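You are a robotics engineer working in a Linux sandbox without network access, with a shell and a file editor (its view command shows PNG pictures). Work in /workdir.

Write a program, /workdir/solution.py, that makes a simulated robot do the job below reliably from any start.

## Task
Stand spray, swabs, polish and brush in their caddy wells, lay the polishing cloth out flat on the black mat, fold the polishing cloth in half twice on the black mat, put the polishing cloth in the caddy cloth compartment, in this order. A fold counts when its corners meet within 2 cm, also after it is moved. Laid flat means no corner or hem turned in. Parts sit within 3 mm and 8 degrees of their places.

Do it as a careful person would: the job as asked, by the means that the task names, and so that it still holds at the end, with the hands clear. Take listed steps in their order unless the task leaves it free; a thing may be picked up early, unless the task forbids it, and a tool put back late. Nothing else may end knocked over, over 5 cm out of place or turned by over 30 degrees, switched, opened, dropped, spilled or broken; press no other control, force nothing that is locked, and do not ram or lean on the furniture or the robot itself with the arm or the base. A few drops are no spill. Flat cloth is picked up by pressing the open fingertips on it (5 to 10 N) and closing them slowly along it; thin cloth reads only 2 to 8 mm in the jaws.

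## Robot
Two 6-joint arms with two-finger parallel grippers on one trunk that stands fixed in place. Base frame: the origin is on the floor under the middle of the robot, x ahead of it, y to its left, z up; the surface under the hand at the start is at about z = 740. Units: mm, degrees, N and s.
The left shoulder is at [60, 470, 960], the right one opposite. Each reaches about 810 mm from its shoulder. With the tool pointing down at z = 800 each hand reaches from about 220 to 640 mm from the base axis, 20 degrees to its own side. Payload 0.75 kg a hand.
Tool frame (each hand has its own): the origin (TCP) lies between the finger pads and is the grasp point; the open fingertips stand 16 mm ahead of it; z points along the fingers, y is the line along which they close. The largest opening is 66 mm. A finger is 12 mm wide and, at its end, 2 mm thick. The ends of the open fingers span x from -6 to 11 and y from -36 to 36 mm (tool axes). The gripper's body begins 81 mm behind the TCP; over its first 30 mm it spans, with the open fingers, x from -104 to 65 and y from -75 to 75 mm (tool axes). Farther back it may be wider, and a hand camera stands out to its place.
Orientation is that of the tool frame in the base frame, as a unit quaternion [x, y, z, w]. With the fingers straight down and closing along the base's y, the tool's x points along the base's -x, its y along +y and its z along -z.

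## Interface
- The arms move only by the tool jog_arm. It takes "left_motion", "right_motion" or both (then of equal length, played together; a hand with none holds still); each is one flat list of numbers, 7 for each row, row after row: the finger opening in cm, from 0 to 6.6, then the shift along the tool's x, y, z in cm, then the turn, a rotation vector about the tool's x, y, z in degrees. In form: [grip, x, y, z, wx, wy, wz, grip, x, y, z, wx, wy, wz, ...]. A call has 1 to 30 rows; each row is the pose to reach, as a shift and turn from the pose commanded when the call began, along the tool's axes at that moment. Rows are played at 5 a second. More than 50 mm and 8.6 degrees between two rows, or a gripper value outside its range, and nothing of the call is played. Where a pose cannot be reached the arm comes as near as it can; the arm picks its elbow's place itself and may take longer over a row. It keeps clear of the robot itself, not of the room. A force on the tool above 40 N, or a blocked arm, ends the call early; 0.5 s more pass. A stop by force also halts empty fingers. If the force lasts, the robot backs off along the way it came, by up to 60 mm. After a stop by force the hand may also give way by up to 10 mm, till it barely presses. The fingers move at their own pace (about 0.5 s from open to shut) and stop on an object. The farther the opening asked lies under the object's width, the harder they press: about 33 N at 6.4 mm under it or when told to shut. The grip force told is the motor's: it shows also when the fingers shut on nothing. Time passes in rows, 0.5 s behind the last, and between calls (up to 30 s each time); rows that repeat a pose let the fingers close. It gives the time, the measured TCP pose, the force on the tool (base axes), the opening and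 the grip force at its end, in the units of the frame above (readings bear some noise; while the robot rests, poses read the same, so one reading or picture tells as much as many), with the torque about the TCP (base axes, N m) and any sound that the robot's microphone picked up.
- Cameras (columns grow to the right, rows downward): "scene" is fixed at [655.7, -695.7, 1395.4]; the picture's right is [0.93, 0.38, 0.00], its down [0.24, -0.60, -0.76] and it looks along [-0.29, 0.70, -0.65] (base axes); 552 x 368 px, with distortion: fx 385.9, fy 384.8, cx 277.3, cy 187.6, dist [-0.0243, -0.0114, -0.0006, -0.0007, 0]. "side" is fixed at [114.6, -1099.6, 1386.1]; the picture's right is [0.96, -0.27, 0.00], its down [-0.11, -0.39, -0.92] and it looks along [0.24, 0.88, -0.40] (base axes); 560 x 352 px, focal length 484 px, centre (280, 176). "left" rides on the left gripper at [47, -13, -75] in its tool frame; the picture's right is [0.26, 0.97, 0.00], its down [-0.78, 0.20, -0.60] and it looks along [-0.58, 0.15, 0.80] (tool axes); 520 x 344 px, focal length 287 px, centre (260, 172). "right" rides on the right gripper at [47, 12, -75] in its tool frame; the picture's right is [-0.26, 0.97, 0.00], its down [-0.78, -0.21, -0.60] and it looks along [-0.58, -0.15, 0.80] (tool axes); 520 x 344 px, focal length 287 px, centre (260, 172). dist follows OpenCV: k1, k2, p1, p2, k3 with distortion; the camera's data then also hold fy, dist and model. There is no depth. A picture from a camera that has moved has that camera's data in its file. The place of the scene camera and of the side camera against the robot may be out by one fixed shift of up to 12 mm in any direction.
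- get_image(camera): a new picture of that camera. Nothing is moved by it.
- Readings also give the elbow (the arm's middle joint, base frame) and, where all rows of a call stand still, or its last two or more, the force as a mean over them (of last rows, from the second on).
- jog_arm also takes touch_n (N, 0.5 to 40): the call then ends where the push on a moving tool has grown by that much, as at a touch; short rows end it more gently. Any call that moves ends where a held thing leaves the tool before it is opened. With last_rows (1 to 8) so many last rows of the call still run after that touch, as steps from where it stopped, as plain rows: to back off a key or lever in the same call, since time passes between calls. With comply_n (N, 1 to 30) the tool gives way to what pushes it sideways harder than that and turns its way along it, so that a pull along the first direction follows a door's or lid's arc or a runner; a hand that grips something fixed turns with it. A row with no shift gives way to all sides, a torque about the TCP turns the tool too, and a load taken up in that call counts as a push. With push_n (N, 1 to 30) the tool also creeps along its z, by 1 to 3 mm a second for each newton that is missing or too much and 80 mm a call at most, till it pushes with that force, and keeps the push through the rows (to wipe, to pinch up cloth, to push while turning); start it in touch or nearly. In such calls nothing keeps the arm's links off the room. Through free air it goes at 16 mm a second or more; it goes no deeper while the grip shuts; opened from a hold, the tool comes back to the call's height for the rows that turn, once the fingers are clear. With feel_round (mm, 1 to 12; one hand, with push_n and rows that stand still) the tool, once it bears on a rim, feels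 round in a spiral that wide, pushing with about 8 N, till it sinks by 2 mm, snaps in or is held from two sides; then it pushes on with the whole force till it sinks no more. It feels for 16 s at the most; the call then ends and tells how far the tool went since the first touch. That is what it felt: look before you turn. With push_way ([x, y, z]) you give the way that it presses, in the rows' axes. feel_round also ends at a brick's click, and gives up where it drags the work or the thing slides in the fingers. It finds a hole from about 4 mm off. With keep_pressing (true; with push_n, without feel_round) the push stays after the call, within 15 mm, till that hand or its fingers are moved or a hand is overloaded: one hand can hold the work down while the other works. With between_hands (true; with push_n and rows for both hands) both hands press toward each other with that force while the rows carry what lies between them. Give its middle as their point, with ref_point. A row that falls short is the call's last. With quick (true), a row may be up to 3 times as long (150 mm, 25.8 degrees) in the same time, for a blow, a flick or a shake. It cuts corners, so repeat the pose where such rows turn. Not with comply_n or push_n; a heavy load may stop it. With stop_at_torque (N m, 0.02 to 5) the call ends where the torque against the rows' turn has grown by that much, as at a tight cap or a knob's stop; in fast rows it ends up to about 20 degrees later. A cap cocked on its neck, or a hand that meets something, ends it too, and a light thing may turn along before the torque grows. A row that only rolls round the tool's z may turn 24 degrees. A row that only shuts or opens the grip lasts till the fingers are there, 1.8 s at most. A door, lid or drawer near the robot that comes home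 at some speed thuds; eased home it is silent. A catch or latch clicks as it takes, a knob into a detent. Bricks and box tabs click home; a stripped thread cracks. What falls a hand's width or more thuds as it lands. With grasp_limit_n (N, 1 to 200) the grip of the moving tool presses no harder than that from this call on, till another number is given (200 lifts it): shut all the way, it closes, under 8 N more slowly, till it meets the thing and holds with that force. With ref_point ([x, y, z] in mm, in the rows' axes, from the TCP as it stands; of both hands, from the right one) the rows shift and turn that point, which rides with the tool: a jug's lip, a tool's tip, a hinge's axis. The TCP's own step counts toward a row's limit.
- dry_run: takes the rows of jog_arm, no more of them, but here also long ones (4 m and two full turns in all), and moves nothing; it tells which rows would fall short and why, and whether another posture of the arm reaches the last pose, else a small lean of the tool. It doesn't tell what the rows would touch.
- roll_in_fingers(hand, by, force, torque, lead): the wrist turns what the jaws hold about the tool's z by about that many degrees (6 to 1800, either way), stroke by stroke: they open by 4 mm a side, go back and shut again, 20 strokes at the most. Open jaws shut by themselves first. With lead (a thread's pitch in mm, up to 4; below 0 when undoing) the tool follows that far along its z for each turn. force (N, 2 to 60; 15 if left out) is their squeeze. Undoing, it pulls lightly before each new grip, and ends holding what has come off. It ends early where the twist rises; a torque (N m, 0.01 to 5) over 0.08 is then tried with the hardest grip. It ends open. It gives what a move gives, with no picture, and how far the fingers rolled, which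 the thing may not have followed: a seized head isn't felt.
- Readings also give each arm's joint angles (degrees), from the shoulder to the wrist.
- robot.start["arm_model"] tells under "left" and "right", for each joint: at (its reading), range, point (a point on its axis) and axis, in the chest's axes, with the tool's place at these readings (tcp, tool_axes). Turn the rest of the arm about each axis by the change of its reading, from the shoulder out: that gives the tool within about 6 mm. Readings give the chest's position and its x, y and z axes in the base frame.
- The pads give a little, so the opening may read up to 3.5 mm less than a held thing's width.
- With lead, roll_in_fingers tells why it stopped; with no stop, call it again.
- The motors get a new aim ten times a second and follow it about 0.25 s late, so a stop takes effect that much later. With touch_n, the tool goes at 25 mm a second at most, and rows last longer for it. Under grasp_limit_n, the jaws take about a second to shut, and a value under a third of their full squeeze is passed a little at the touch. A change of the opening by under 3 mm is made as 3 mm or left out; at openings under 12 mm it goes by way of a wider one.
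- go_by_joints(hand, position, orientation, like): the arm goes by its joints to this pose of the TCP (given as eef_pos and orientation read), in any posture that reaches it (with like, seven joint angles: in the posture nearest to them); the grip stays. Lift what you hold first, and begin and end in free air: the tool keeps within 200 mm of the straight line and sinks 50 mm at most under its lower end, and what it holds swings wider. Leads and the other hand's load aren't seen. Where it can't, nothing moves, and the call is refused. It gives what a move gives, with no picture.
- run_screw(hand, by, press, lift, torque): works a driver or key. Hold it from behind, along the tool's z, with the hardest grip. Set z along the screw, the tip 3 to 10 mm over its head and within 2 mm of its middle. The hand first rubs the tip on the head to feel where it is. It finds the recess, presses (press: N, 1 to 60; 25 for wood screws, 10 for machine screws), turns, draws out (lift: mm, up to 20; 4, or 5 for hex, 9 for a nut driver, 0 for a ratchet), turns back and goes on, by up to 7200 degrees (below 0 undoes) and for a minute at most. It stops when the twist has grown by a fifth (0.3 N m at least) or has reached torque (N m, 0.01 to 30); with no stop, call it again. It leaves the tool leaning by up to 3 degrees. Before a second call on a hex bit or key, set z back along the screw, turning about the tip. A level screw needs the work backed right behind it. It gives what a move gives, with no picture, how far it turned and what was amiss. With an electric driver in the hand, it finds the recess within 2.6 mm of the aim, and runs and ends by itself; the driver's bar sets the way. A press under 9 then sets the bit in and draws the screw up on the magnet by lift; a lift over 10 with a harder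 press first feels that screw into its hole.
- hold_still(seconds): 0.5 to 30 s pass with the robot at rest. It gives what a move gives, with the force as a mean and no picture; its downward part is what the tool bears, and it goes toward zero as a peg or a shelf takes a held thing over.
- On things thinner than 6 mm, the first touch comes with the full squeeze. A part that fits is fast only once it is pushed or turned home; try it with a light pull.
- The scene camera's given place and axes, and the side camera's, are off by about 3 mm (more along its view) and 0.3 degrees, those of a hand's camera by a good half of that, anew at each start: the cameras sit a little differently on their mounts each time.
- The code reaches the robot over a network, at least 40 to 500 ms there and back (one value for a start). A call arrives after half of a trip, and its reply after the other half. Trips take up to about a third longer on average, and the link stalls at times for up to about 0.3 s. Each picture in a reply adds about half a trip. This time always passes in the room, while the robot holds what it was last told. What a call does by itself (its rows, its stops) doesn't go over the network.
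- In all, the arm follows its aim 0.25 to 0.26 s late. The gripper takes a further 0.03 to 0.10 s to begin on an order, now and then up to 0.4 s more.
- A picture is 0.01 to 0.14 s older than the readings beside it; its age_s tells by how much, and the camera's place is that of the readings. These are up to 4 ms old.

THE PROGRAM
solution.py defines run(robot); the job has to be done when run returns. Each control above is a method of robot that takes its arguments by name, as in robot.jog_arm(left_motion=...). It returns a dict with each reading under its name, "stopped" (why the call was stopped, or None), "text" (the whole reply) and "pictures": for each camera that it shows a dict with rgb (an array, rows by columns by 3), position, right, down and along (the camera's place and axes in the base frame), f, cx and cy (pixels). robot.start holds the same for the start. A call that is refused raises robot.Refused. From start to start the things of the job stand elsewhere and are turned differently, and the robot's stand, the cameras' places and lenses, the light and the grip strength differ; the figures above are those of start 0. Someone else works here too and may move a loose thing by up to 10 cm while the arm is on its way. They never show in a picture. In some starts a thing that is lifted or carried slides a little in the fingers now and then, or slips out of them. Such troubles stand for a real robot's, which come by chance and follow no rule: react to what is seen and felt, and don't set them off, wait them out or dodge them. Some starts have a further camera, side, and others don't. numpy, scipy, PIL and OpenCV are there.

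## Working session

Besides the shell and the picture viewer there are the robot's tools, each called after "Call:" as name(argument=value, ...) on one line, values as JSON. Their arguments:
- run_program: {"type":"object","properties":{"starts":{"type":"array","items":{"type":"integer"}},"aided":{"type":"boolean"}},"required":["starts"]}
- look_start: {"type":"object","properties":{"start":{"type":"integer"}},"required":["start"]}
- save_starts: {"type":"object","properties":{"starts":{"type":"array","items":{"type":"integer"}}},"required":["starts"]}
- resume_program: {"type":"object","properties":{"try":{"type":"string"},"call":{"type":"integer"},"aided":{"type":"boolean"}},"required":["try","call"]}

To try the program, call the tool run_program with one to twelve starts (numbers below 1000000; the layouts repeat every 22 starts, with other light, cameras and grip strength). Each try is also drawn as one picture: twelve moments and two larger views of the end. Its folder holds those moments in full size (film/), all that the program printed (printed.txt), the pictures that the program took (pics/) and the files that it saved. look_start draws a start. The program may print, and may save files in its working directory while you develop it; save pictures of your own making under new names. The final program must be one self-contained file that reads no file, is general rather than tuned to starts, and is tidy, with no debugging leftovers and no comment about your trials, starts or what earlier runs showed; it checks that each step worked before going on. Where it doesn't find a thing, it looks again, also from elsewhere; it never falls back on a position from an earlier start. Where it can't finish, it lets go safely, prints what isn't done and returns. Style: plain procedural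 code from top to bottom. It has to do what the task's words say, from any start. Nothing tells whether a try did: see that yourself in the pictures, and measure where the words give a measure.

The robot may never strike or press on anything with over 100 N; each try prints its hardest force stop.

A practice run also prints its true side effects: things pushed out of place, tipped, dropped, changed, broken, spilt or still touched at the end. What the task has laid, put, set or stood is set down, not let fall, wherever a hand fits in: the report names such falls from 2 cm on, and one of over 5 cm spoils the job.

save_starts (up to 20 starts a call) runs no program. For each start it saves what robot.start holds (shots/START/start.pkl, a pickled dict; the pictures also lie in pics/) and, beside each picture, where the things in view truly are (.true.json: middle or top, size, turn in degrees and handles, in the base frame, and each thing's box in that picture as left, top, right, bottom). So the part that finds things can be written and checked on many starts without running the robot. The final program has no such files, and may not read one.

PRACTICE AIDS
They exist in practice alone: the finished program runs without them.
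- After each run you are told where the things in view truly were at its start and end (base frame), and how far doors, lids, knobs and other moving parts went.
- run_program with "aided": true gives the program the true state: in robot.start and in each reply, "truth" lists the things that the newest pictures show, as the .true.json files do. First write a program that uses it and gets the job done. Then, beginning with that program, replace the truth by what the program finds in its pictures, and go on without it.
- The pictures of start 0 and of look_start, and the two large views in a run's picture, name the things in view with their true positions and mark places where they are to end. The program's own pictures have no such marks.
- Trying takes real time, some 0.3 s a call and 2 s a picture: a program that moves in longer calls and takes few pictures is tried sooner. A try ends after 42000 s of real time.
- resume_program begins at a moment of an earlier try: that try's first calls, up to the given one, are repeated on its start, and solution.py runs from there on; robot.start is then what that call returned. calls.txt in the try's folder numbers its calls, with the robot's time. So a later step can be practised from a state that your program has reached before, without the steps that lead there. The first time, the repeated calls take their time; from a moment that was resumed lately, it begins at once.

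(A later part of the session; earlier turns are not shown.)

```bash
cd /workdir; cat src/d_cloth.py
```

```text
# ---------------------------------------------------------------- spreading the cloth

# distance from the end, height and roll of the hands while they lay down what hangs from them
SPREAD_PATH = ((360, 285, 0), (265, 230, 0), (75, 45, 0), (0, 28, 0))
HALF_PATH = ((205, 160, 0), (145, 125, 0.2), (35, 25, 0.4), (0, 18, 0.6))
QUARTER_PATH = ((190, 155, 0.7), (145, 115, 0.7), (90, 68, 0.7), (35, 25, 0.5), (0, 18, 0.5))
HEM, INSET, ALONG_HEM = 5.0, 23.0, 8.0
ASKEW, BACKWARDS = 0.52, 3.17


def on_mat(x, y):
    """The place x behind the nearest line of the mat on which the hands work, and y left of its middle."""
    return from_frame(frame("mat"), (max(20 - MAT_HALF[0], 242 - frame("mat")[0]) + x, y))


def best_y():
    """How far left of the mat's middle both hands work best, with the fingers clear of the caddy."""
    return np.clip(-40 - frame("mat")[1], -25, 10)


def within_reach(hand, xy):
    outward = xy - SHOULDER[hand][:2]
    return xy - unit(outward) * max(norm(outward) - 565, 0)


def lies_on_mat(cloth):
    return (np.abs(to_frame(frame("mat"), cloth.edge)) < MAT_HALF + 4).all()


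def hem_end(corner, sign):
    """A corner as the end of the hem that leaves it anticlockwise (1) or clockwise (-1).

    Gives the point, and the headings along that hem and across it.
    """
    return corner.point, corner.bisector - sign * np.pi / 4, corner.bisector + sign * np.pi / 4


def pinch_place(point, along, across):
    """Where to pinch beside the end of a hem, and the yaws that close across the hem."""
    return point + ALONG_HEM * direction(along) + INSET * direction(across), [along, along + np.pi]


def pull(cloth, corner, end):
    """Draws a corner over the mat to the place end; tells whether a hand could reach it."""
    for hand, sign in product(("right", "left"), (1, -1)):
        goal = within_reach(hand, end)
        turn = np.clip(0.7 * wrap(frame("mat")[2] - 0.9 - corner.bisector), -0.8, 0.8)
        grips = best_grips({hand: grip_options(hand, *pinch_place(*hem_end(corner, sign)), turn, goal)})
        if grips:
            if pinch(cloth, grips, 35.0, 45, thickest=9):
                ends = {hand: (goal, grips[hand][1] + turn, 0.0)}
                carry([(between(grips, ends, share), 25, 0) for share in (0.3, 0.6, 1)], None, 100)
                smooth_out(ends, hem_end(corner, sign)[2] + turn)
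            return True
    return False


def spread(cloth, hold):
    """Lifts the cloth at two places and lays it out on the mat; tells whether the hands could reach them.

    A hem that faces the robot stays on its side. Otherwise the hands go away from the robot, so that the
    corners that hang lowest come to lie where they are best reached.
    """
    yaw = frame("mat")[2] + (0 if hold.facing else 0.15)
    middle = on_mat(25, best_y()) if hold.facing else on_mat(max(275, 545 - on_mat(0, 0)[0]), best_y() + 20)
    for hands in (HANDS,) if hold.facing else (HANDS[::-1], HANDS):
        places, options, turns, corners = dict(zip(hands, hold.places)), {}, {}, {}
        if abs(wrap(heading(places["left"][0] - places["right"][0]) - np.pi / 2)) > 1.75:
            continue
        for hand in HANDS:
            point, along, across = places[hand]
            corners[hand] = middle + SIGN[hand] * hold.length / 2 * direction(yaw + np.pi / 2)
            turns[hand] = wrap(yaw - SIGN[hand] * np.pi / 2 - along)
            options[hand] = grip_options(hand, *pinch_place(point, along, across), turns[hand], corners[hand])
            options[hand] += [(cost + 0.4, grip) for cost, grip in
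                              grip_options(hand, *pinch_place(point, across, along), turns[hand], corners[hand])
                              if not hold.facing]
        grips = best_grips(options)
        if grips:
            S.held = [grip[0] for grip in grips.values()]
            if pinch(cloth, grips, 35.0, 45, thickest=9):
                ends = {hand: (from_frame(np.r_[corners[hand], turns[hand]], xy - places[hand][0]), start + turns[hand], 0)
                        for hand, (xy, start, _) in grips.items()}
                level = best_grips({hand: grip_options(hand, xy, [end]) for hand, (xy, end, _) in ends.items()})
                way = yaw if hold.facing else yaw + np.pi
                drag_lay(grips, level or ends, way, SPREAD_PATH)
                if level:
                    smooth_out(level, way)
                else:
                    let_go(ends, yaw, roll=0.0)
                S.held = list(corners.values())
            return True
    return False


def find_holds(cloth, corners):
    """Pairs of places at which two hands might lift the cloth, each with its promise of laying it flat.

    Best are both ends of a hem, then a corner and a place along its hem, then any two tips far apart.
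    """
    holds, count = [], len(cloth.edge)
    for a, b in permutations(corners, 2):
        arc, chord, places = (b.index - a.index) % count, norm(a.point - b.point), [hem_end(a, 1), hem_end(b, -1)]
        hem = np.exp(-((arc - SIDE + 8) / 40) ** 2) * ramp(chord, 130, 245) ** 2 * ramp(chord, SIDE + 20, SIDE + 8)
        holds += [(weight * hem * a.quality * b.quality, places, SIDE - 3, facing)
                  for facing, weight in ((True, 1.6), (False, 0.6))]
        if arc < count / 2 and chord > 180:
            holds.append((0.02 * (chord / SIDE) ** 2 * (0.5 + a.quality + b.quality), places, min(chord - 15, 345), False))
    for corner, sign, arc in product(corners, (1, -1), range(280, 160, -22)):
        run = cloth.edge[(corner.index + sign * np.arange(arc)) % count]
        along = heading(run[-30] - run[-1])
        place = (run[-1], along, along - sign * np.pi / 2)
        innermost = pinch_place(*place)[0] + 16 * direction(place[2])
        if cv2.pointPolygonTest(cloth.edge.astype(np.float32), tuple(innermost), True) > 4:
            score = 0.25 * corner.quality * (arc / 280) ** 2 * ramp(norm(run[-1] - run[0]) / arc, 0.88, 0.97)
            holds.append((score, [hem_end(corner, sign), place][::sign], arc, False))
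    return [SimpleNamespace(score=score, places=places, length=length, facing=facing)
            for score, places, length, facing in sorted(holds, key=lambda hold: -hold[0]) if score > 0.001]


def side_hold(cloth, box, side):
    """A hold at the ends of the straight part of the outline's near (0) or far (2) side, to turn the cloth by."""
    along = heading(box.corners[side] - box.corners[side - 1])
    run, off = to_frame(np.r_[box.corners[side], along], cloth.edge).T
    first, last = (cloth.edge[(sign * run - 4 * np.abs(off)).argmax()] for sign in (-1, 1))
    places = [(first, along, along + np.pi / 2), (last, along + np.pi, along + np.pi / 2)]
    return SimpleNamespace(score=9, places=places, length=min(norm(last - first), SIDE) - 3, facing=False)


def open_up(cloth, known_holds, history, dice):
    """Takes one step with a cloth that does not lie flat; returns its name.

    The places that were held last count for less, as they did not lead to a flat cloth.
    """
    corners = find_corners(cloth)
    for corner in corners:
        fresh = min([ramp(norm(corner.point - xy), 40, 100) for xy in S.held], default=1)
        corner.quality = (corner.quality + 0.05) * (0.3 + 0.7 * fresh) * dice.uniform(0.8, 1)
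    corners.sort(key=lambda corner: -corner.quality)
    S.held = []
    dbg("corners", [(c.point, round(c.quality, 2), true_corner(c.point)) for c in corners if c.quality > 0.1 or true_corner(c.point)])
    for corner in [] if history else corners:
        end = on_mat(55, min(to_frame(frame("mat"), corner.point)[1] + 140, 120))
        if corner.quality > 0.1 and unit(cloth.middle - corner.point)[0] > 0.65 and pull(cloth, corner, end):
            return "pull"
    for rank, hold in enumerate(known_holds + find_holds(cloth, corners)):
        labels = [true_corner(place[0]) for place in hold.places]
        if spread(cloth, hold):
            dbg("hold", rank, hold.score, int(hold.length), labels)
            return "spread" if hold.facing else "turn"
    if any(pull(cloth, corner, on_mat(100, 0) + 0.3 * (corner.point - cloth.middle)) for corner in corners):
        return "pull"
    raise Unfinished("the cloth lies out of reach")


def draw_flat(cloth, box):
    """Draws the cloth away by its far corners, which unrolls the near hem; tells whether there was room for it."""
    _, right, left, _ = box.corners
    along = unit(left - right)
    away = np.array([along[1], -along[0]])
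    depth, side = to_frame(np.r_[(left + right) / 2, heading(away)], cloth.edge).T
    near = (depth < -SIDE / 2) & (cloth.inward @ away > 0.6)
    distance = np.clip(2 * (SIDE + depth[near].max()) + 20, 40, 110) if near.any() else 110
    x, y = to_frame(frame("mat"), (left + right) / 2)
    x = min(x + distance, MAT_HALF[0] - 70)
    distance = x - to_frame(frame("mat"), (left + right) / 2)[0]
    y += np.clip(best_y() - y, -distance / 3, distance / 3)
    yaw = heading(away) + np.clip(wrap(frame("mat")[2] - heading(away)), -distance / 600, distance / 600)
    goal, now = np.r_[from_frame(frame("mat"), (x, y)), yaw], np.r_[(left + right) / 2, heading(away)]
    grips, shifts = {}, {}
    for hand, back in product(HANDS, range(110, 10, -8)):
        place = np.array([-back, SIGN[hand] * (norm(left - right) / 2 - 14)])
        start, end = from_frame(now, place), from_frame(goal, place + [0, SIGN[hand] * (SIDE - norm(left - right)) / 2])
        options = grip_options(hand, end, [heading(end - SHOULDER[hand][:2])])
        if options and options[0][1][2] < 0.65 and reachable(hand, *tip_pose((start, *options[0][1][1:]))):
            grips[hand], shifts[hand] = (start, *options[0][1][1:]), end - start
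    dbg("draw_flat", distance, {hand: (to_frame(now, grips[hand][0]), shifts[hand]) for hand in grips})
    if distance < 25 or len(grips) < 2:
        return False
    goals = hover(cloth, grips, 0.0, 60)
    if goals:
        touch_down(goals, 4.0)
        move({hand: [(aim(hand)[0] + at(shifts[hand], 0), aim(hand)[1])] for hand in HANDS}, 30)
        rise({hand: (p + at(shifts[hand], 0), axes) for hand, (p, axes) in goals.items()}, 28, 20)
        S.held = [xy + distance * away for xy in S.held]
    return True


def iron(cloth, box, stretch):
    """Presses on the ends of the shorter diagonal and draws them apart.

    With stretch this takes out the creases between them; without, it only pulls the cloth square.
    """
    diagonals = norm(box.tips[:2] - box.tips[2:])
    right = diagonals.argmin()
    out = unit(box.tips[right + 2] - box.tips[right])
    options = {hand: [] for hand in HANDS}
    for hand, inset in product(HANDS, (9,) if stretch else (9, 25, 45)):
        xy = box.tips[right + 1 + SIGN[hand]] - inset * SIGN[hand] * out
        end = xy + (20 if stretch else 8) * SIGN[hand] * out
        options[hand] += [(cost + inset, (xy, *grip[1:]))
                          for cost, grip in grip_options(hand, end, [heading(xy - SHOULDER[hand][:2])])[:2]]
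    grips = best_grips(options)
    goals = grips and hover(cloth, grips, 0.0, 60)
    if goals:
        touch_down(goals, 8.0 if stretch else 4.0)
        ways = {hand: SIGN[hand] * at(out, 0) for hand in HANDS}
        distance = 22 if stretch else np.ptp(diagonals) / 4 + 1.5
        if stretch:
            move({hand: [(aim(hand)[0] + distance * ways[hand], aim(hand)[1])] for hand in HANDS}, 12)
        else:
            slide({hand: (pose(hand)[0] + distance * ways[hand], None) for hand in HANDS}, ways)
        S.reading = S.robot.hold_still(seconds=2)
        dbg("ironed", right, mism())
        rise({hand: (p + distance * ways[hand], axes) for hand, (p, axes) in goals.items()}, 28, 20)
    return bool(grips)


def is_flat(cloth, box, slack):
    """No corner or hem is turned in, and no side falls short by more than slack."""
    return (cloth.share > 0.94 and box.hollow < 10 and box.dents.max() < 12 and box.sides.min() > SIDE - slack
            and lies_on_mat(cloth))


def flatten(cloth, box, history):
    """Takes one step with a cloth that lies nearly flat; returns its name, or None if none is of use."""
    recent = history[max([k for k, step in enumerate(history) if step not in ("draw", "iron")], default=0):]
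    far_side_whole = box.sides[1] > SIDE - 28 and box.dents[1:3].max() < 12
    near_side_whole = box.sides[::2].min() > SIDE - 18 and max(box.hollow, *box.dents[::3]) < 9 and lies_on_mat(cloth)
    if cloth.share > 0.8 and far_side_whole and not near_side_whole and recent.count("draw") < 2:
        if draw_flat(cloth, box):
            return "draw"
    diagonals, ironed = norm(box.tips[:2] - box.tips[2:]), recent.count("iron")
    slack = box.sides.min() < SIDE - 14 or (not ironed and diagonals.min() < SIDE * np.sqrt(2) - 12)
    needed = slack or np.ptp(diagonals) > V['square']
    if cloth.share > 0.92 and box.dents.max() < 14 and needed and ironed < 3 and iron(cloth, box, slack and ironed < 2):
        return "iron"
    return None


# ---------------------------------------------------------------- folding and stowing the cloth

def line_grips(line, insets, end, across_end, stretch=0.0):
    """Grips at the ends of a fold's line (left end first), and the same grips with the line's middle at end."""
    across = heading(line[0] - line[1])
    turn = wrap(across_end - across)
    places = {hand: xy - SIGN[hand] * inset * direction(across) for hand, xy, inset in zip(HANDS, line, insets)}
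    span = norm(places["left"] - places["right"]) + stretch
    ends = {hand: end + SIGN[hand] * span / 2 * direction(across_end) for hand in HANDS}
    grips = best_grips({hand: grip_options(hand, places[hand], [across, across + np.pi], turn, ends[hand])
                        for hand in HANDS}, 24.0)
    return grips, grips and {hand: (ends[hand], yaw + turn, lean * (hand == "left"))
                             for hand, (_, yaw, lean) in grips.items()}


def fold_first(cloth, box):
    """The spine is laid askew, so that both hands reach the ends of the next fold's line."""
    near_right, far_right, far_left, near_left = box.corners
    way = frame("mat")[2] - ASKEW
    creased = np.sign(np.mean([(xy - cloth.middle) @ direction(box.yaw) for xy in S.held] or [0]))
    line = [(near + far) / 2 + creased * 0.35 * np.clip(296 - side, 0, 12) * unit(far - near)
            for near, far, side in ((near_left, far_left, box.sides[2]), (near_right, far_right, box.sides[0]))]
    dbg("line", creased, box.sides)
    end = on_mat(np.clip(410 - on_mat(0, 0)[0], 135, 150), np.clip(-50 - frame("mat")[1], -24, -12)) - SIDE / 4 * direction(way)
    grips, ends = line_grips(line, (HEM, HEM), end, way + np.pi / 2)
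    if grips and pinch(cloth, grips, 34.0, 170):
        drag_lay(grips, ends, way, HALF_PATH)
        let_go(ends, way, roll=0.6)
        S.held = [grip[0] for grip in ends.values()]
    return bool(grips)


def fold_second(cloth, box):
    """The left hand takes the spine and the right hand both layers of the open edge; returns the step's name."""
    near_right, far_right, far_left, near_left = box.corners
    spine, hem = (near_left + near_right) / 2, (far_left + far_right) / 2 + unit(far_left - far_right)
    end = on_mat(max(150, 400 - on_mat(0, 0)[0]), np.clip(-45 - frame("mat")[1], -60, 80))
    grips, ends = line_grips([spine, hem], (V['spine'], V['inset']), end, BACKWARDS - np.pi / 2, V["wide"])
    if not grips:
        return None
    if not pinch_both_layers(cloth, grips):
        return "miss"
    dbg("half", [grip_width(hand) for hand in HANDS], snap("left") and "", mism())
    drag_lay(grips, ends, BACKWARDS, QUARTER_PATH)
    snap("left"); snap("right")
    let_go(ends, BACKWARDS, roll=0.5)
    S.held = [grip[0] for grip in ends.values()]
    return "fold2"


def unfold(cloth, box):
    """Hangs a badly folded quarter up by its top corner and lays it out across the mat."""
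    if V["by"] == "corner":
        place, across = pinch_place(box.corners[2], box.yaw + np.pi, box.yaw - np.pi / 2), box.yaw - np.pi / 2
    else:
        place, across = pinch_place(box.corners[1], box.yaw + np.pi / 2, box.yaw + np.pi), box.yaw + np.pi
    way = frame("mat")[2] + 2.35
    end, turn = within_reach("right", on_mat(300, best_y() - 150)), 0.0
    grips = best_grips({"right": grip_options("right", *place, turn, end)})
    if not grips:
        return None
    if not pinch(cloth, grips, 35.0, 100, 5.0, 9):
        return "miss"
    ends = {"right": (end, grips["right"][1] + turn, 0.0)}
    drag_lay(grips, ends, way, ((400, 395, 0), (340, 340, 0), (45, 45, 0), (0, 28, 0)))
    smooth_out(ends, way)
    S.held = []
    return "unfold"


def trail(points, towards):
    """The headings that a cloth takes up while it is drawn along these points."""
    headings = [towards]
    for step in np.diff(points, axis=0):
        headings.append(headings[-1] + norm(step) / 140 * np.sin(heading(step) - headings[-1]))
    return np.array(headings)


def stow(cloth, box):
    """Takes the folded cloth by its closed corner and draws it over the wall into the compartment."""
    closed, _, loose, _ = box.corners
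    towards, final = heading(closed - loose), frame("caddy")[2] + np.pi / 4
    inner, force, height = 30.0, 4.0, 42.0
    opening, inward = inner + 10, -direction(towards)
    xy = closed + (inner - opening / 2) * inward
    start = closed + inner * inward
    end = from_frame(frame("caddy"), COMPARTMENT + [78, 84] - 0.5 * inner)
    routes = []
    for x, y in product(range(-150, -20, 10), range(-160, -20, 20)):
        via = from_frame(frame("caddy"), (x, y))
        points = np.r_[np.linspace(start, via, 9), np.linspace(via, end, 9)[1:]]
        headings = trail(points, towards)
        routes.append((300 * abs(headings[-1] - final) + norm(via - start) + norm(end - via), points, headings))
    _, points, headings = min(routes, key=lambda route: route[0])
    dbg("route", to_frame(frame("caddy"), points[[0, 8, 16]]).ravel(), np.degrees(headings[[0, 8, 16]] - final))
    grips = best_grips({"left": grip_options("left", xy, [towards - np.pi / 2], final - towards, end)})
    if grips and pinch(cloth, grips, opening, 100, force, 9, at(inward, 0)):
        _, yaw, lean = grips["left"]
        ends = {"left": (end, yaw + final - towards, 0.0)}
        carry([({"left": (point, yaw + now - towards, lean * max(1 - k / 6, 0))}, height, 0.4 * ramp(k, 8, 13))
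               for k, (point, now) in enumerate(zip(points, headings))], final, 60)
        dbg("lay", grip_width("left"), mism())
        let_go(ends, final, 16, 0.4)
    return bool(grips)


def is_half(cloth, box):
    return 0.44 < cloth.share < 0.56 and box.depth < 158 and 280 < box.width < 318


def is_quarter(cloth, box):
    return 0.235 < cloth.share < 0.29 and max(box.depth, box.width) < 165 and box.dents.max() < 13


def in_compartment(cloth):
    dbg("in_compartment", to_frame(frame("caddy"), cloth.middle) - COMPARTMENT, (to_frame(frame("caddy"), cloth.edge) - COMPARTMENT).min(0), (to_frame(frame("caddy"), cloth.edge) - COMPARTMENT).max(0))
    return (np.abs(to_frame(frame("caddy"), cloth.middle) - COMPARTMENT) < 45).all()


def fold_and_stow_cloth():
    """Looks at the cloth, takes the step that its shape calls for, and looks again."""
    folds, history, dice, S.held = 0, [], np.random.default_rng(0), []
    for _ in range(V["steps"]):
        park(*HANDS)
        loosen("caddy", 3, 0.02)
        cloth = see_cloth()
        if not cloth:
            raise Unfinished("the cloth was not found")
        folds = min(folds, 0 if cloth.share > 0.7 else 1 if cloth.share > 0.4 else 2)
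        box = fit_box(cloth, (frame("mat")[2], frame("mat")[2] - ASKEW, BACKWARDS)[folds])
        report(history, cloth, box); checkpoint(str(len(history)), history=history, folds=folds)
        if stop_here(history, cloth, box) or folds == 2 and in_compartment(cloth):
            return
        if history[-1:] != ["turn"] and (step := flatten(cloth, box, history)):
            folds = 0
        elif is_flat(cloth, box, 19) and fold_first(cloth, box):
            folds, step = 1, "fold1"
        elif folds and is_half(cloth, box) and history.count("fold1") > V["redo1"] and (step := fold_second(cloth, box)):
            folds = 2
        elif folds == 2 and is_quarter(cloth, box) and history.count("fold2") > V["redo"] and stow(cloth, box):
            step = "stow"
        elif folds == 2 and history[-3:] != ["miss"] * 3 and (step := unfold(cloth, box)):
            folds = 2 * (step == "miss")
        else:
            square = folds == 1 or history[-1:] in (["draw"], ["iron"]) and cloth.share > 0.85
            holds = [side_hold(cloth, box, 0)] if square else []
            folds, step = 0, open_up(cloth, holds, history, dice)
        history.append(step)
    raise Unfinished("the cloth is not folded and stowed")
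```

```bash
cd /workdir; cat src/a_core.py | head -420
```

```text
"""Stands four bottles in their caddy wells, then spreads, folds and stows the polishing cloth.

Lengths are in mm and angles in radians unless a name says otherwise. Poses are true poses in the
base frame: the arms' joint offsets are estimated from the edges of the mat and the caddy.
"""
from itertools import permutations, product
from types import SimpleNamespace

import cv2
import numpy as np
from scipy.ndimage import gaussian_filter1d, map_coordinates, maximum_filter1d
from scipy.spatial.transform import Rotation

HANDS = ("left", "right")
UP = np.array([0.0, 0.0, 1.0])
TABLE = 740.0
OPEN = 66.0
TIP = 16.0
SHOULDER = {"left": np.array([60.0, 470.0, 960.0]), "right": np.array([60.0, -470.0, 960.0])}
UPPER_ARM = np.array([59.55, 0.0, 300.0])
FOREARM = 300.0
WRIST_TO_TCP = 200.0
REACH = 588.0
TRUNK_FRONT, TRUNK_SIDE, TRUNK_TOP = 226.0, 300.0, 1045.0
HAND_CAMERA = {"left": (np.array([47.0, -13.0, -75.0]), np.array([-0.577, 0.154, 0.802])),
               "right": (np.array([47.0, 13.0, -75.0]), np.array([-0.577, -0.154, 0.802]))}

MAT_HALF = np.array([235.0, 198.0])
CADDY_HALF = np.array([102.0, 142.0])
CADDY_TOP = TABLE + 26.0
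CADDY_FLOOR = TABLE + 4.0
COMPARTMENT = np.array([0.0, -40.0])
# x, y and radius of each well in the caddy's frame
WELLS = {"spray": (73.5, 99.4, 16.35), "swabs": (23.5, 99.4, 13.45),
         "polish": (-24.3, 99.4, 12.5), "brush": (-69.15, 99.4, 9.5)}

# Layout of the estimated state: per hand six joint offsets and the camera's turn and shift,
# the scene camera's turn and shift, and x, y and yaw of the mat and of the caddy.
SLOT = {"left": slice(0, 12), "right": slice(12, 24), "scene": slice(24, 30),
        "mat": slice(30, 33), "caddy": slice(33, 36)}
HAND_SIGMA = np.r_[[0.017] * 3, [0.045] * 3, [0.003] * 3, [1.5] * 3]
STATE_SIGMA = np.r_[HAND_SIGMA, HAND_SIGMA, [0.006] * 3, [7.0] * 3, [15.0, 15.0, 0.04] * 2]
JOINT_PLAY = 0.002

S = SimpleNamespace()


class Unfinished(Exception):
    """A step could not be done."""


# ---------------------------------------------------------------- geometry

def rot(vector):
    return Rotation.from_rotvec(vector).as_matrix()


def rotvec(matrix):
    return Rotation.from_matrix(matrix).as_rotvec()


def rz(a):
    return np.array([[np.cos(a), -np.sin(a), 0], [np.sin(a), np.cos(a), 0], [0, 0, 1]])


def ry(a):
    return np.array([[np.cos(a), 0, np.sin(a)], [0, 1, 0], [-np.sin(a), 0, np.cos(a)]])


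def norm(v):
    return np.linalg.norm(v, axis=-1)


def unit(v):
    return v / (norm(v)[..., None] + 1e-9)


def heading(v):
    return np.arctan2(v[1], v[0])


def direction(a):
    return np.array([np.cos(a), np.sin(a)])


def wrap(a):
    return (a + np.pi) % (2 * np.pi) - np.pi


def ramp(value, low, high):
    return np.clip((value - low) / (high - low), 0, 1)


def at(xy, z):
    xy = np.asarray(xy, float)[..., :2]
    return np.concatenate([xy, np.broadcast_to(z, xy.shape[:-1])[..., None]], -1)


def from_frame(frame, xy):
    return np.asarray(xy, float) @ rz(frame[2])[:2, :2].T + frame[:2]


def to_frame(frame, xy):
    return (np.asarray(xy, float)[..., :2] - frame[:2]) @ rz(frame[2])[:2, :2]


def frame(body):
    return S.x[SLOT[body]]


def tool_axes(yaw, lean=0.0):
    """Fingers down, leaning towards the heading yaw and closing level, across that heading."""
    return rz(yaw) @ ry(np.pi - lean)


def leaning(hand, point, yaw, lean):
    """Fingers closing across the heading yaw, then leaning away from the shoulder."""
    outward = heading(point - SHOULDER[hand])
    return rot(lean * np.array([np.sin(outward), -np.cos(outward), 0])) @ tool_axes(yaw)


def forward(hand, q):
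    upper = rz(q[0]) @ ry(q[1])
    lower = upper @ ry(q[2])
    axes = lower @ rz(q[3]) @ ry(q[4]) @ rz(q[5])
    return SHOULDER[hand] + upper @ UPPER_ARM + FOREARM * lower[:, 2] + WRIST_TO_TCP * axes[:, 2], axes


def inverse(hand, p, axes):
    wrist = p - WRIST_TO_TCP * axes[:, 2] - SHOULDER[hand]
    a, b, d = norm(UPPER_ARM), FOREARM, norm(wrist)
    slope = np.arctan2(norm(wrist[:2]), wrist[2])
    upper = slope - np.arccos(np.clip((a * a + d * d - b * b) / (2 * a * d), -1, 1))
    lower = slope + np.arccos(np.clip((b * b + d * d - a * a) / (2 * b * d), -1, 1))
    shoulder = upper - np.arctan2(UPPER_ARM[0], UPPER_ARM[2])
    rest = (rz(heading(wrist)) @ ry(lower)).T @ axes
    roll = wrap(2 * heading(rest[:, 2])) / 2
    rest = rz(-roll) @ rest
    return np.array([heading(wrist), shoulder, lower - shoulder, roll,
                     np.arctan2(rest[0, 2], rest[2, 2]), np.arctan2(rest[1, 0], rest[1, 1])])


def reachable(hand, p, axes):
    """The pose lies well inside the arm's range and away from the stretched wrist."""
    if not 190 < norm(p - WRIST_TO_TCP * axes[:, 2] - SHOULDER[hand]) < REACH:
        return False
    q = np.degrees(inverse(hand, p, axes))
    p, axes = as_read(hand, p, axes)
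    x, y, z = p - WRIST_TO_TCP * axes[:, 2]
    at_trunk = x < TRUNK_FRONT and abs(y) < TRUNK_SIDE and z < TRUNK_TOP
    return not at_trunk and q[1] < 66 and 10 < q[4] < 118 and abs(q[3]) < 70 and abs(q[5]) < 160


def offset_pose(hand, q, offsets, p, axes):
    """Carries a pose that rides on the hand along with a change of the joint angles q."""
    (p0, axes0), (p1, axes1) = forward(hand, q), forward(hand, q + offsets)
    turn = axes1 @ axes0.T
    return p1 + turn @ (p - p0), turn @ axes


# ---------------------------------------------------------------- moving the arms

def joints(hand):
    q = np.radians(S.reading[hand + "_joint angles"])[[0, 1, 3, 4, 5, 6]]
    return q * [-1, 1, 1, -1, 1, -1] if hand == "left" else q


def pose(hand):
    """Where the tool truly is."""
    axes = Rotation.from_quat(S.reading[hand + "_orientation"]).as_matrix()
    return offset_pose(hand, joints(hand), S.x[SLOT[hand]][:6], np.array(S.reading[hand + "_eef_pos"]), axes)


def as_read(hand, p, axes):
    return offset_pose(hand, inverse(hand, p, axes), -S.x[SLOT[hand]][:6], p, axes)


def aim(hand):
    """The true pose that the present command stands for."""
    p, axes = S.command[hand]
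    return offset_pose(hand, inverse(hand, p, axes), S.x[SLOT[hand]][:6], p, axes)


def rebase(hand, gain=1.0, turn_gain=0.0):
    """Takes a share of the tool's lag behind its command into the following moves."""
    p, axes = S.command[hand]
    read_axes = Rotation.from_quat(S.reading[hand + "_orientation"]).as_matrix()
    S.command[hand] = (p + gain * (np.array(S.reading[hand + "_eef_pos"]) - p),
                       rot(turn_gain * rotvec(read_axes @ axes.T)) @ axes)


def grip_width(hand):
    return S.reading[hand + "_grip_width"]


def play(rows, **options):
    """Plays rows of (position, axes, opening) for each hand; returns why it stopped, or None."""
    for first in range(0, max(map(len, rows.values())), 30):
        motions, last = {}, {}
        for hand, poses in rows.items():
            p0, axes0 = S.command[hand]
            motion = []
            for p, axes, opening in poses[first:first + 30]:
                p, axes = as_read(hand, p, axes)
                motion += [opening / 10, *(axes0.T @ (p - p0) / 10), *np.degrees(rotvec(axes0.T @ axes))]
                last[hand] = (p, axes), opening
            motions[hand + "_motion"] = [float(v) for v in motion]
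        S.reading = S.robot.jog_arm(**motions, **options)
        for hand in rows:
            S.command[hand], S.opening[hand] = last[hand]
            if S.reading["stopped"]:
                rebase(hand, 1.0, 1.0)
        if S.reading["stopped"]:
            return S.reading["stopped"]
    return None


def move(paths, speed=200.0, openings=None, **options):
    """Moves one or both hands in step along straight lines through lists of (position, axes)."""
    rows = {hand: [] for hand in paths}
    now = {hand: aim(hand) for hand in paths}
    for goals in zip(*paths.values()):
        goals = dict(zip(paths, goals))
        turns = {hand: rotvec(goals[hand][1] @ now[hand][1].T) for hand in paths}
        count = max(max(norm(goals[hand][0] - now[hand][0]) / (speed / 5), norm(turns[hand]) / 0.125)
                    for hand in paths)
        for hand, (p, axes) in now.items():
            opening = float((openings or {}).get(hand, S.opening[hand]))
            for s in np.linspace(0, 1, int(count) + 2)[1:]:
                rows[hand].append((p + s * (goals[hand][0] - p), rot(s * turns[hand]) @ axes, opening))
        now = goals
    return play(rows, **options)


def go(hand, p, axes=None, speed=200.0, opening=None, **options):
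    axes = aim(hand)[1] if axes is None else axes
    openings = None if opening is None else {hand: opening}
    return move({hand: [(np.asarray(p, float), axes)]}, speed, openings, **options)


def settle(goals, tolerance=1.5, tries=4):
    """Works off the joints' friction until each hand is at its (position, axes)."""
    for _ in range(tries):
        if all(norm(pose(hand)[0] - goal[0]) < tolerance for hand, goal in goals.items()):
            break
        for hand in goals:
            rebase(hand, 0.85, 0.5)
        move({hand: [goal] for hand, goal in goals.items()})


def set_grip(hand, opening, rows=3, **options):
    play({hand: [(*aim(hand), opening)] * rows}, **options)


def travel(hand, p, axes, clear, speed=200.0, opening=None):
    """Goes to a pose by way of the height clear."""
    p0, axes0 = aim(hand)
    path = [(at(p0, clear), axes0)] if p0[2] < clear - 5 else []
    path += [(at(p, clear), axes)] if p[2] < clear - 5 else []
    stopped = move({hand: path + [(p, axes)]}, speed, None if opening is None else {hand: opening})
    if not stopped:
        rebase(hand, 0.4, 0.3)
    return stopped


def park(*hands):
    """Takes the empty hands back to their own sides, high above the table, and opens them."""
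    paths = {}
    for hand in hands:
        p, axes = aim(hand)
        side = np.sign(SHOULDER[hand][1])
        inward = at(unit(SHOULDER[hand][:2] - p[:2]), 0) * 25 * (norm(SHOULDER[hand][:2] - p[:2]) > 500)
        paths[hand] = [(at(p + inward, max(p[2], TABLE + 160)), axes),
                       (np.array([330.0, side * 340, TABLE + 290]), tool_axes(-side * 0.45))]
    move(paths, openings={hand: OPEN for hand in hands})


# ---------------------------------------------------------------- cameras

def finger_free(hand, opening, shape):
    """The pixels of a hand camera that its fingers do not cover."""
    a = np.array([263 - 1.45 * opening, 107 - 0.36 * opening])
    b = np.array([263 + 1.40 * opening, 107 + 0.35 * opening])
    shut = OPEN - opening
    fingers = [[a + [8, -8], [0, np.interp(opening, [40, 66], [104, 84])], [0, 344],
                [56 + 2.9 * shut, 344], a + [9, 30]],
               [b + [0, -9], [520, 208 - 0.27 * shut], [520, 344], [371 - 1.9 * shut, 344], b + [-19, 20]]]
    free = np.ones(shape, np.float32)
    for outline in fingers:
        cv2.fillPoly(free, [np.round(outline).astype(np.int32)], 0)
    return free if hand == "left" else np.ascontiguousarray(free[:, ::-1])


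def make_view(name, picture):
    rgb = (picture["rgb"] * S.balance[name]).astype(np.float32)
    mean = rgb.mean(2) + 10
    view = SimpleNamespace(
        name=name, raw=picture["rgb"], rgb=rgb, light=mean, colourful=(rgb.max(2) - rgb.min(2)) / mean,
        warm=(rgb[..., 0] - rgb[..., 2]) / mean, free=np.ones(mean.shape, np.float32),
        f=np.array([picture["f"], picture.get("fy", picture["f"])]),
        centre=np.array([picture["cx"], picture["cy"]]) - 0.5, dist=picture.get("dist", np.zeros(5)),
        given=(np.array(picture["position"], float), Rotation.from_matrix(
            np.array([picture["right"], picture["down"], picture["along"]]).T).as_matrix()))
    if name in HANDS:
        view.q = joints(name)
        view.free = finger_free(name, grip_width(name), mean.shape)
    view.p, view.axes = camera_pose(view, S.x)
    return view


def camera_pose(view, x, play_in_joints=0.0):
    own = x[SLOT[view.name]]
    p, axes = view.given
    p, axes = p + axes @ own[-3:], axes @ rot(own[-6:-3])
    return offset_pose(view.name, view.q, own[:6] + play_in_joints, p, axes) if view.name in HANDS else (p, axes)


def project(view, points, camera=None):
    p, axes = camera or (view.p, view.axes)
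    local = (points - p) @ axes
    depth = np.maximum(local[..., 2], 1.0)
    x, y = local[..., 0] / depth, local[..., 1] / depth
    k1, k2, p1, p2, k3 = view.dist
    r = np.minimum(x * x + y * y, 1.5)
    radial = 1 + r * (k1 + r * (k2 + r * k3))
    return np.stack([x * radial + 2 * p1 * x * y + p2 * (r + 2 * x * x),
                     y * radial + p1 * (r + 2 * y * y) + 2 * p2 * x * y], -1) * view.f + view.centre


def sample(image, pixels, order=1):
    return map_coordinates(image, [pixels[..., 1], pixels[..., 0]], order=order, mode="constant")


def table_grid(centre, half, step):
    xs, ys = (np.arange(c - h, c + h + step / 2, step) for c, h in zip(centre, half))
    return np.stack(np.meshgrid(xs, ys, indexing="ij"), -1)


def view_pose(hand, target, distance, yaw=None, row=0.0):
    """The steepest reachable pose whose camera sees the target from this distance.

    row turns the line of sight from the picture's middle towards its top (radians).
    """
    place, along = HAND_CAMERA[hand]
    sight = place + distance * unit(along + row * np.array([0.78, 1.3 * -along[1], 0.6]))
    yaw = heading(target - SHOULDER[hand]) if yaw is None else yaw
    for lean in np.radians(np.arange(-24, 40, 4)):
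        axes = leaning(hand, target, yaw, lean)
        if reachable(hand, target - axes @ sight, axes):
            return target - axes @ sight, axes
    return None


# ---------------------------------------------------------------- mat, caddy and self-calibration

def outline(half, step):
    """Points on a rectangle's sides, with their outward normals."""
    points, normals = [], []
    for normal in np.array([[1.0, 0], [-1, 0], [0, 1], [0, -1]]):
        length = half @ np.abs(normal[::-1])
        for s in np.linspace(6 - length, length - 6, int(2 * length / step)):
            points.append(normal * half + s * normal[::-1])
            normals.append(normal)
    return np.array(points), np.array(normals)


def landmarks(view):
    """Edge points of mat, caddy and wells: rows of x, y, normal, z and kind (0 mat, 1 caddy, 2 well)."""
    points, normals = outline(MAT_HALF + 0.3, 10)
    rows = [np.c_[points, normals, np.full(len(points), TABLE), np.zeros(len(points))]]
    points, normals = outline(CADDY_HALF - 0.4, 7)
    wall_seen = ((to_frame(frame("caddy"), view.p) - points) * normals).sum(1) > 0
    rows.append(np.c_[points, normals, np.where(wall_seen, TABLE, CADDY_TOP), np.ones(len(points))])
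    normals = direction(np.arange(24) * np.pi / 12).T
    for name, (x, y, radius) in WELLS.items():
        if name not in S.filled:
            rows.append(np.c_[[x, y] + radius * normals, normals, np.full(24, CADDY_TOP), np.full(24, 2)])
    return np.vstack(rows if S.caddy_known else rows[:1])


def landmark_points(marks, x, shift=0.0):
    xy = marks[:, :2] + shift
    return at(np.where(marks[:, 5:] == 0, from_frame(x[SLOT["mat"]], xy), from_frame(x[SLOT["caddy"]], xy)),
              marks[:, 4])


def landmark_pixels(view, marks, x, camera):
    """The landmarks' pixels and their outward normals in the picture."""
    pixels = project(view, landmark_points(marks, x), camera)
    along = project(view, landmark_points(marks, x, marks[:, [3, 2]] * [-1, 1]), camera) - pixels
    return pixels, unit(along[:, ::-1] * [-1, 1])


def strongest_step(profiles, allowed, offsets, least):
    """Sub-pixel place of the best rising step in each profile (sampled at half pixels)."""
    rise = np.where(allowed, profiles[:, 8:-4] - profiles[:, 4:-8], 0)
    offsets = offsets[6:-6]
    peak = (rise >= np.roll(rise, 1, 1)) & (rise >= np.roll(rise, -1, 1))
    score = peak * np.minimum(rise, 3 * least + 0.2 * rise) * (1 - 0.5 * (offsets / offsets[-1]) ** 2)
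    best = score[:, 1:-1].argmax(1) + 1
    rows = np.arange(len(rise))
    a, b, c = rise[rows, best - 1], rise[rows, best], rise[rows, best + 1]
    found = (score[rows, best] > least) & (a > 0) & (c > 0)
    return found, offsets[best] + 0.5 * np.clip((a - c) / (2 * (a - 2 * b + c) - 1e-6), -0.5, 0.5)


def measure_landmarks(view, marks, x, camera, span):
    """Searches across each edge; returns which could be seen, which were found, and where."""
    pixels, normals = landmark_pixels(view, marks, x, camera)
    offsets = np.arange(-span - 3, span + 3.1, 0.5)
    lines = pixels[:, None] + normals[:, None] * offsets[:, None]
    kind = marks[:, 5:]
    red, light = sample(view.rgb[..., 0], lines), sample(view.light, lines)
    profiles = np.where(kind == 0, red, np.where(kind == 1, red - sample(view.rgb[..., 2], lines), 2 * light))
    free, grey = sample(view.free, lines) > 0.99, sample(view.colourful, lines) < 0.35
    outside = np.where(kind == 2, grey[:, 12:] & (light[:, 12:] < 190), sample(view.warm, lines)[:, 10:-2] > 0.15)
    found, shift = strongest_step(profiles, free[:, :-12] & free[:, 12:] & grey[:, :-12] & outside, offsets, 15)
    return free.all(1), found, pixels + normals * shift[:, None], normals
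```

```bash
cd /workdir; cat src/c_see.py src/z_main.py dev/common.py dev/tail.py dev/sum.py
```

```text
# ---------------------------------------------------------------- seeing the cloth

SIDE = 298.0
CELL = 1.5


def cloth_colour(view):
    """How much each pixel looks like the light blue cloth, also where the blue is overexposed."""
    r, g, b = np.moveaxis(view.rgb / view.light[..., None], -1, 0)
    glare = ramp(view.raw[..., 2] * 1.0, 235, 250) * ramp(view.raw[..., 1] * 1.0 - view.raw[..., 0], 10, 25)
    return np.maximum(ramp(b - r, 0.12, 0.42) * ramp(b - g, -0.05, 0.05) * ramp(g - r, 0.03, 0.13), glare)


def cloth_layers(views, xy, z):
    """For each view, how cloth-coloured these points look; nan where it does not see them."""
    layers = []
    for view in views:
        pixels = project(view, at(xy, z))
        layers.append(np.where(sample(view.free, pixels) > 0.99, sample(cloth_colour(view), pixels), np.nan))
    return np.array(layers)


def map_cloth(views, z=TABLE + 2):
    """The anticlockwise outline, in steps of 1 mm, of what all views show as cloth at this height, or None."""
    grid = table_grid(frame("mat")[:2] + [20, 60], (380, 440), CELL)
    shown = (np.nan_to_num(np.fmin.reduce(cloth_layers(views, grid, z))) > 0.5).astype(np.uint8)
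    for operation, size in ((cv2.MORPH_OPEN, 3), (cv2.MORPH_CLOSE, 5)):
        shown = cv2.morphologyEx(shown, operation, np.ones((size, size), np.uint8))
    contours = cv2.findContours(shown, cv2.RETR_EXTERNAL, cv2.CHAIN_APPROX_NONE)[0]
    contour = max(contours, key=cv2.contourArea, default=None)
    if contour is None or cv2.contourArea(contour) * CELL ** 2 < 3000:
        return None
    edge = gaussian_filter1d(grid[contour[:, 0, 1], contour[:, 0, 0]], 1.2, axis=0, mode="wrap")
    if cv2.contourArea(edge.astype(np.float32), True) < 0:
        edge = edge[::-1]
    length = np.r_[0, np.cumsum(norm(np.diff(edge, axis=0)))]
    edge = np.stack([np.interp(np.arange(length[-1]), length, column) for column in edge.T], -1)
    inward = unit(np.roll(edge, -2, 0) - np.roll(edge, 2, 0))[:, ::-1] * [-1, 1]
    edge -= CELL / 2 * inward
    moments = cv2.moments(edge.astype(np.float32))
    unseen = np.isnan(cloth_layers(views, edge - 5 * inward, z)).all(0)
    return SimpleNamespace(views=views, edge=edge, inward=inward, unseen=edge[unseen], share=moments["m00"] / SIDE ** 2,
                           middle=np.array([moments["m10"], moments["m01"]]) / moments["m00"])


def see_cloth():
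    """Maps the cloth with both hands' cameras, and looks again where its outline leaves their sight."""
    cloth = map_cloth([snap("scene")])
    guess, spread, views = cloth.middle if cloth else frame("mat")[:2], 70.0, []
    for _ in range(3):
        for hand in HANDS:
            across = direction(heading(guess - SHOULDER[hand][:2]) + np.pi / 2)
            for shift in (-spread, spread):
                views.append(calibrate(snap_at(hand, at(guess + shift * across, TABLE), 400, row=0.05)))
            park(hand)
        cloth = map_cloth(views)
        if cloth and len(cloth.unseen) < 8:
            break
        guess, spread = (cloth.unseen.mean(0), spread) if cloth else (frame("mat")[:2], 2 * spread)
    return cloth


def sight_shift(view, cloth, point, radius):
    """How far the outline round a point lies from where it was mapped; None if it is no longer there."""
    near = norm(cloth.edge - point) < radius
    lines = cloth.edge[near, None] + cloth.inward[near, None] * np.arange(-11.75, 12, 0.5)[:, None]
    profiles = cloth_layers([view], lines, TABLE + 2)[0]
    seen = np.isfinite(profiles).all(1)
    found = seen & (profiles[:, :3].mean(1) < 0.3) & (profiles[:, -3:].mean(1) > 0.7)
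    dbg("sight_shift", view.name, near.sum(), seen.sum(), found.sum())
    if found.sum() < 0.3 * seen.sum():
        return None
    normals, depths = cloth.inward[near][found], 12 - 0.5 * (profiles[found] > 0.5).sum(1)
    return np.linalg.solve(normals.T @ normals + 8 * np.eye(2), normals.T @ depths)


def fit_line(points):
    """A point on the line through these points, and its direction from the first to the last."""
    middle = points.mean(0)
    along = np.linalg.svd(points - middle, full_matrices=False)[2][0]
    return middle, along * np.sign(along @ (points[-1] - points[0]))


def crossing(first, second):
    (a, u), (b, v) = first, second
    return a + u * np.linalg.lstsq(np.c_[u, -v], b - a, rcond=None)[0][0]


def fit_box(cloth, way):
    """The outline as a four-sided figure, seen along about the heading way.

    Gives the least rectangle's yaw, depth and width; the corners (near right, far right, far left, near left),
    the outline's tips next to them, how far these fall short and the distance from each tip to the next;
    and the depth of the outline's deepest hollow.
    """
    middle, _, angle = cv2.minAreaRect(cloth.edge.astype(np.float32))
    yaw = way + wrap(4 * (np.radians(angle) - way)) / 4
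    local = to_frame(np.r_[middle, yaw], cloth.edge)
    half = np.abs(local).max(0)
    nearest = np.c_[half + local, half - local].argmin(1)
    lines = []
    for side in range(4):
        points = cloth.edge[nearest == side]
        kept = points if len(points) > 20 else cloth.edge
        for _ in range(4):
            a, u = fit_line(kept)
            off = np.abs((kept - a) @ [u[1], -u[0]])
            kept = kept[off <= np.percentile(off, 88)]
        lines.append((a, u))
    corners = np.array([crossing(lines[side], lines[(side + 1) % 4]) for side in range(4)])
    tips = cloth.edge[(cloth.edge @ direction(yaw + np.radians([-135, -45, 45, 135]))).argmax(0)]
    hull = cv2.convexHull(cloth.edge.astype(np.float32))
    return SimpleNamespace(yaw=yaw, depth=2 * half[0], width=2 * half[1], corners=corners, tips=tips,
                           dents=norm(cloth.edge[:, None] - corners).min(0), sides=norm(np.roll(tips, -1, 0) - tips),
                           hollow=max(cv2.pointPolygonTest(hull, tuple(point), True) for point in cloth.edge[::3]))


def find_corners(cloth):
    """The points of the outline, each with how much it looks like one of the cloth's own corners lying flat."""
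    edge, count = cloth.edge, len(cloth.edge)
    ahead, behind = unit(np.roll(edge, -18, 0) - edge), unit(edge - np.roll(edge, 18, 0))
    bend = np.arctan2(behind[:, 0] * ahead[:, 1] - behind[:, 1] * ahead[:, 0], (ahead * behind).sum(1))
    disc = table_grid((0, 0), (12, 12), 1.0).reshape(-1, 2)
    disc = disc[norm(disc) < 12]
    corners = []
    for i in np.flatnonzero((bend > 0.45) & (bend == maximum_filter1d(bend, 31, mode="wrap"))):
        lines = [fit_line(edge[(i + sign * np.arange(5, 26)) % count]) for sign in (1, -1)]
        point = crossing(*lines) if norm(crossing(*lines) - edge[i]) < 10 else edge[i]
        angle, bisector = np.arccos(np.clip(lines[0][1] @ lines[1][1], -1, 1)), unit(lines[0][1] + lines[1][1])
        inside = unit(disc) @ bisector > np.cos(angle / 2)
        wrong = np.abs(cloth_layers(cloth.views, point + disc, TABLE + 2) - inside).mean(1)
        wrong = wrong[np.isfinite(wrong)].mean() if np.isfinite(wrong).any() else 0.2
        quality = 1 / (1 + ((angle - np.pi / 2) / 0.35) ** 2) / (1 + (wrong / 0.1) ** 3)
        corners.append(SimpleNamespace(index=i, point=point, bisector=heading(bisector), quality=quality))
    return corners


# ---------------------------------------------------------------- the job

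def set_down():
    """Lowers whatever a hand still holds till it bears on something, and lets go of it."""
    for hand in HANDS:
        if S.opening[hand] < 1 and grip_width(hand) > 0.7:
            creep(hand, at(pose(hand)[0], TABLE + TIP + 8), aim(hand)[1], 6, free_above=np.inf)
            set_grip(hand, min(grip_width(hand) + 22, OPEN))


def run(robot):
    begin(robot); variant(STARTS.index(START))
    try:
        park(*HANDS)
        find_mat()
        find_caddy()
        for name in BOTTLES:
            stand_bottle(name)
        fold_and_stow_cloth()
    except (Unfinished, robot.Refused) as reason:
        set_down()
        undone = [name for name in BOTTLES if name not in S.filled] + ["polishing cloth"]
        print(f"Not done: {', '.join(undone)} ({reason})")
    park(*HANDS)


import os
START=int(os.getcwd().split('start')[-1].split('_')[0]) if 'start' in os.getcwd() else 0
V={}
def mism(way=None):
    snap('scene'); t=truth('polishing')
    if not t: return ''
    c=np.array(t['own_corners']); d=lambda i,j:int(norm(c[i]-c[j]))
    out='D%d,%d,%d,%d,%d,%d top%d'%(d(0,3),d(1,2),d(0,1),d(3,2),d(0,2),d(1,3),t['top_z']-740)
    if way is not None:
        l=np.c_[to_frame(np.r_[c[:,:2].mean(0),way],c),c[:,2]-740]; out+=' '+''.join('(%d,%d,%d)'%tuple(np.round(p)) for p in l)
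    return out
def true_corner(p,r=25):
    t=truth('polishing')
    if not t: return ''
    d=norm(np.array(t['own_corners'])[:,:2]-p); return 'c%d:%d'%(d.argmin(),d.min()) if d.min()<r else ''
def report(history,cloth,box):
    I=lambda v:','.join('%d'%round(x) for x in v); m=mism(box.yaw if cloth.share<0.56 and history[-1:] and history[-1][:4] in('fold','stow') else None); t=truth('polishing')
    dbg('SEE',(history or ['-'])[-1],'s%.2f'%cloth.share,'%dx%d'%(box.depth,box.width),'S'+I(box.sides),'d'+I(box.dents),'h%d'%box.hollow,'o%.2f'%t['lies_open'] if t else '',m,'|',np.degrees(box.yaw),to_frame(frame('mat'),cloth.middle),tcloth())
def local(xy,way):
    snap('scene'); t=truth('polishing')
    if not t: return ''
    c=np.array(t['own_corners']); return ''.join('(%d,%d,%d)'%tuple(np.round(p)) for p in np.c_[to_frame(np.r_[xy,way],c),c[:,2]-740])
def stop_here(*a): return False

# ================= development harness
import pickle as _pickle, traceback as _tb, time as _time
np.set_printoptions(precision=1, suppress=True, linewidth=220)
_LOG = []; _OUT = []
def dbg(*a):
    s = f"[{len(_LOG)} t{S.reading['time_s']:.0f}] " + " ".join(f"{x:.2f}" if isinstance(x, (float, np.floating)) else str(x) for x in a)
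    _OUT.append(s)
    if getattr(S, 'echo', False): print(s)
def truth(name):
    for t in getattr(S, 'truth', []):
        if t['name'].startswith(name): return t
def tcloth():
    t = truth('polishing')
    return (np.array(t['own_corners']).astype(int).tolist(), t['lies_open'], t['top_z']) if t else None
TRUE = {'spray': 'spray', 'swabs': 'swab', 'polish': 'polish b', 'brush': 'lens'}
def checkpoint(name, **extra):
    dbg('CHECKPOINT', name); _pickle.dump(({k: v for k, v in vars(S).items() if k not in ('robot', 'views')}, extra), open(f'cp_{name}.pkl', 'wb'))
def restore(robot, path):
    st, extra = _pickle.load(open('/workdir/runs/' + path, 'rb')); vars(S).update(st); S.robot = robot; return extra
class _Proxy:
    def __init__(self, robot):
        self._r = robot; self.start = robot.start; self.Refused = robot.Refused
        S.truth = robot.start.get('truth', [])
    def __getattr__(self, name):
        def call(**kw):
            r = getattr(self._r, name)(**kw)
            if 'truth' in r: S.truth = r['truth']
            slim = dict(r); slim['pictures'] = {k: {a: b for a, b in p.items() if a != 'rgb'} for k, p in r.get('pictures', {}).items()}
            if name != 'dry_run':
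                _LOG.append((name, kw, slim))
                extra = [l for l in r.get('text', '').split('\n') if l and not l.startswith(('left_', 'right_', 'chest', 'time_s', 'taken', 'stops so far', 'stopped in', 'left joints', 'right joints'))]
                if extra or r.get('stopped'): dbg('   REPLY', r.get('stopped'), extra)
            return r
        return call
_run = run
def run(robot):
    t0 = _time.time()
    try: _run(_Proxy(robot))
    except Exception:
        _OUT.append(_tb.format_exc()); print(_tb.format_exc()[-60:])
    finally:
        _OUT.append(f'real {_time.time() - t0:.0f}')
        _pickle.dump((robot.start, _LOG, {k: v for k, v in vars(S).items() if k not in ('robot', 'views')}), open('log.pkl', 'wb')); open('dbg.txt', 'w').write('\n'.join(_OUT) + '\n')
"""sum.py rundirs: one line per cloth step (env X = more line kinds)"""
import sys,re,os
for d in sorted(sys.argv[1:],key=lambda d:(d.split('_')[0],int(d.split('start')[-1].strip('/')))):
    L=open(d+'/dbg.txt').read().split('\n')
    v=[l[l.index('{'):].replace("'",'').replace(': ','=').replace(', ',',') for l in L if '] variant' in l]
    out=f"== {d[5:]} {v[0] if v else ''} {L[-2]} {L[-4][-60:] if 'Error' in L[-4] or 'Unfin' in L[-4] else ''}"; on=False
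    for l in L:
        l=re.sub(r'np\.float64\(([-\d.]+)\)',r'\1',l)
        if '] SEE ' in l: on=True; out+='\n '+l[1:l.index(' ')]+' '+l[l.index('SEE')+4:l.index('|')+1]
        elif on and l.startswith('[') and '] ' in l:
            w=l[l.index(']')+2:].strip()
            if w.startswith('REPLY'):
                w='LOST'+re.search(r'\((\w)',w)[1] if 'held thing left' in w else 'OOR' if 'out of reach' in w else w[6:50]
                if not out.endswith(w+';'): out+=' '+w+';'
            elif w.startswith('corners'): pass
            elif w.split()[0] in ('shut','thick','TRY')+tuple(os.environ.get('X','').split()) or (w.startswith('shifts') and 'None' in w):
                out+=' '+w.replace(', ',',').replace('  ',' ')[:110]+';'
            elif w.startswith('wiped'): out+=' '+w[:7]+';'
    print(out)
```

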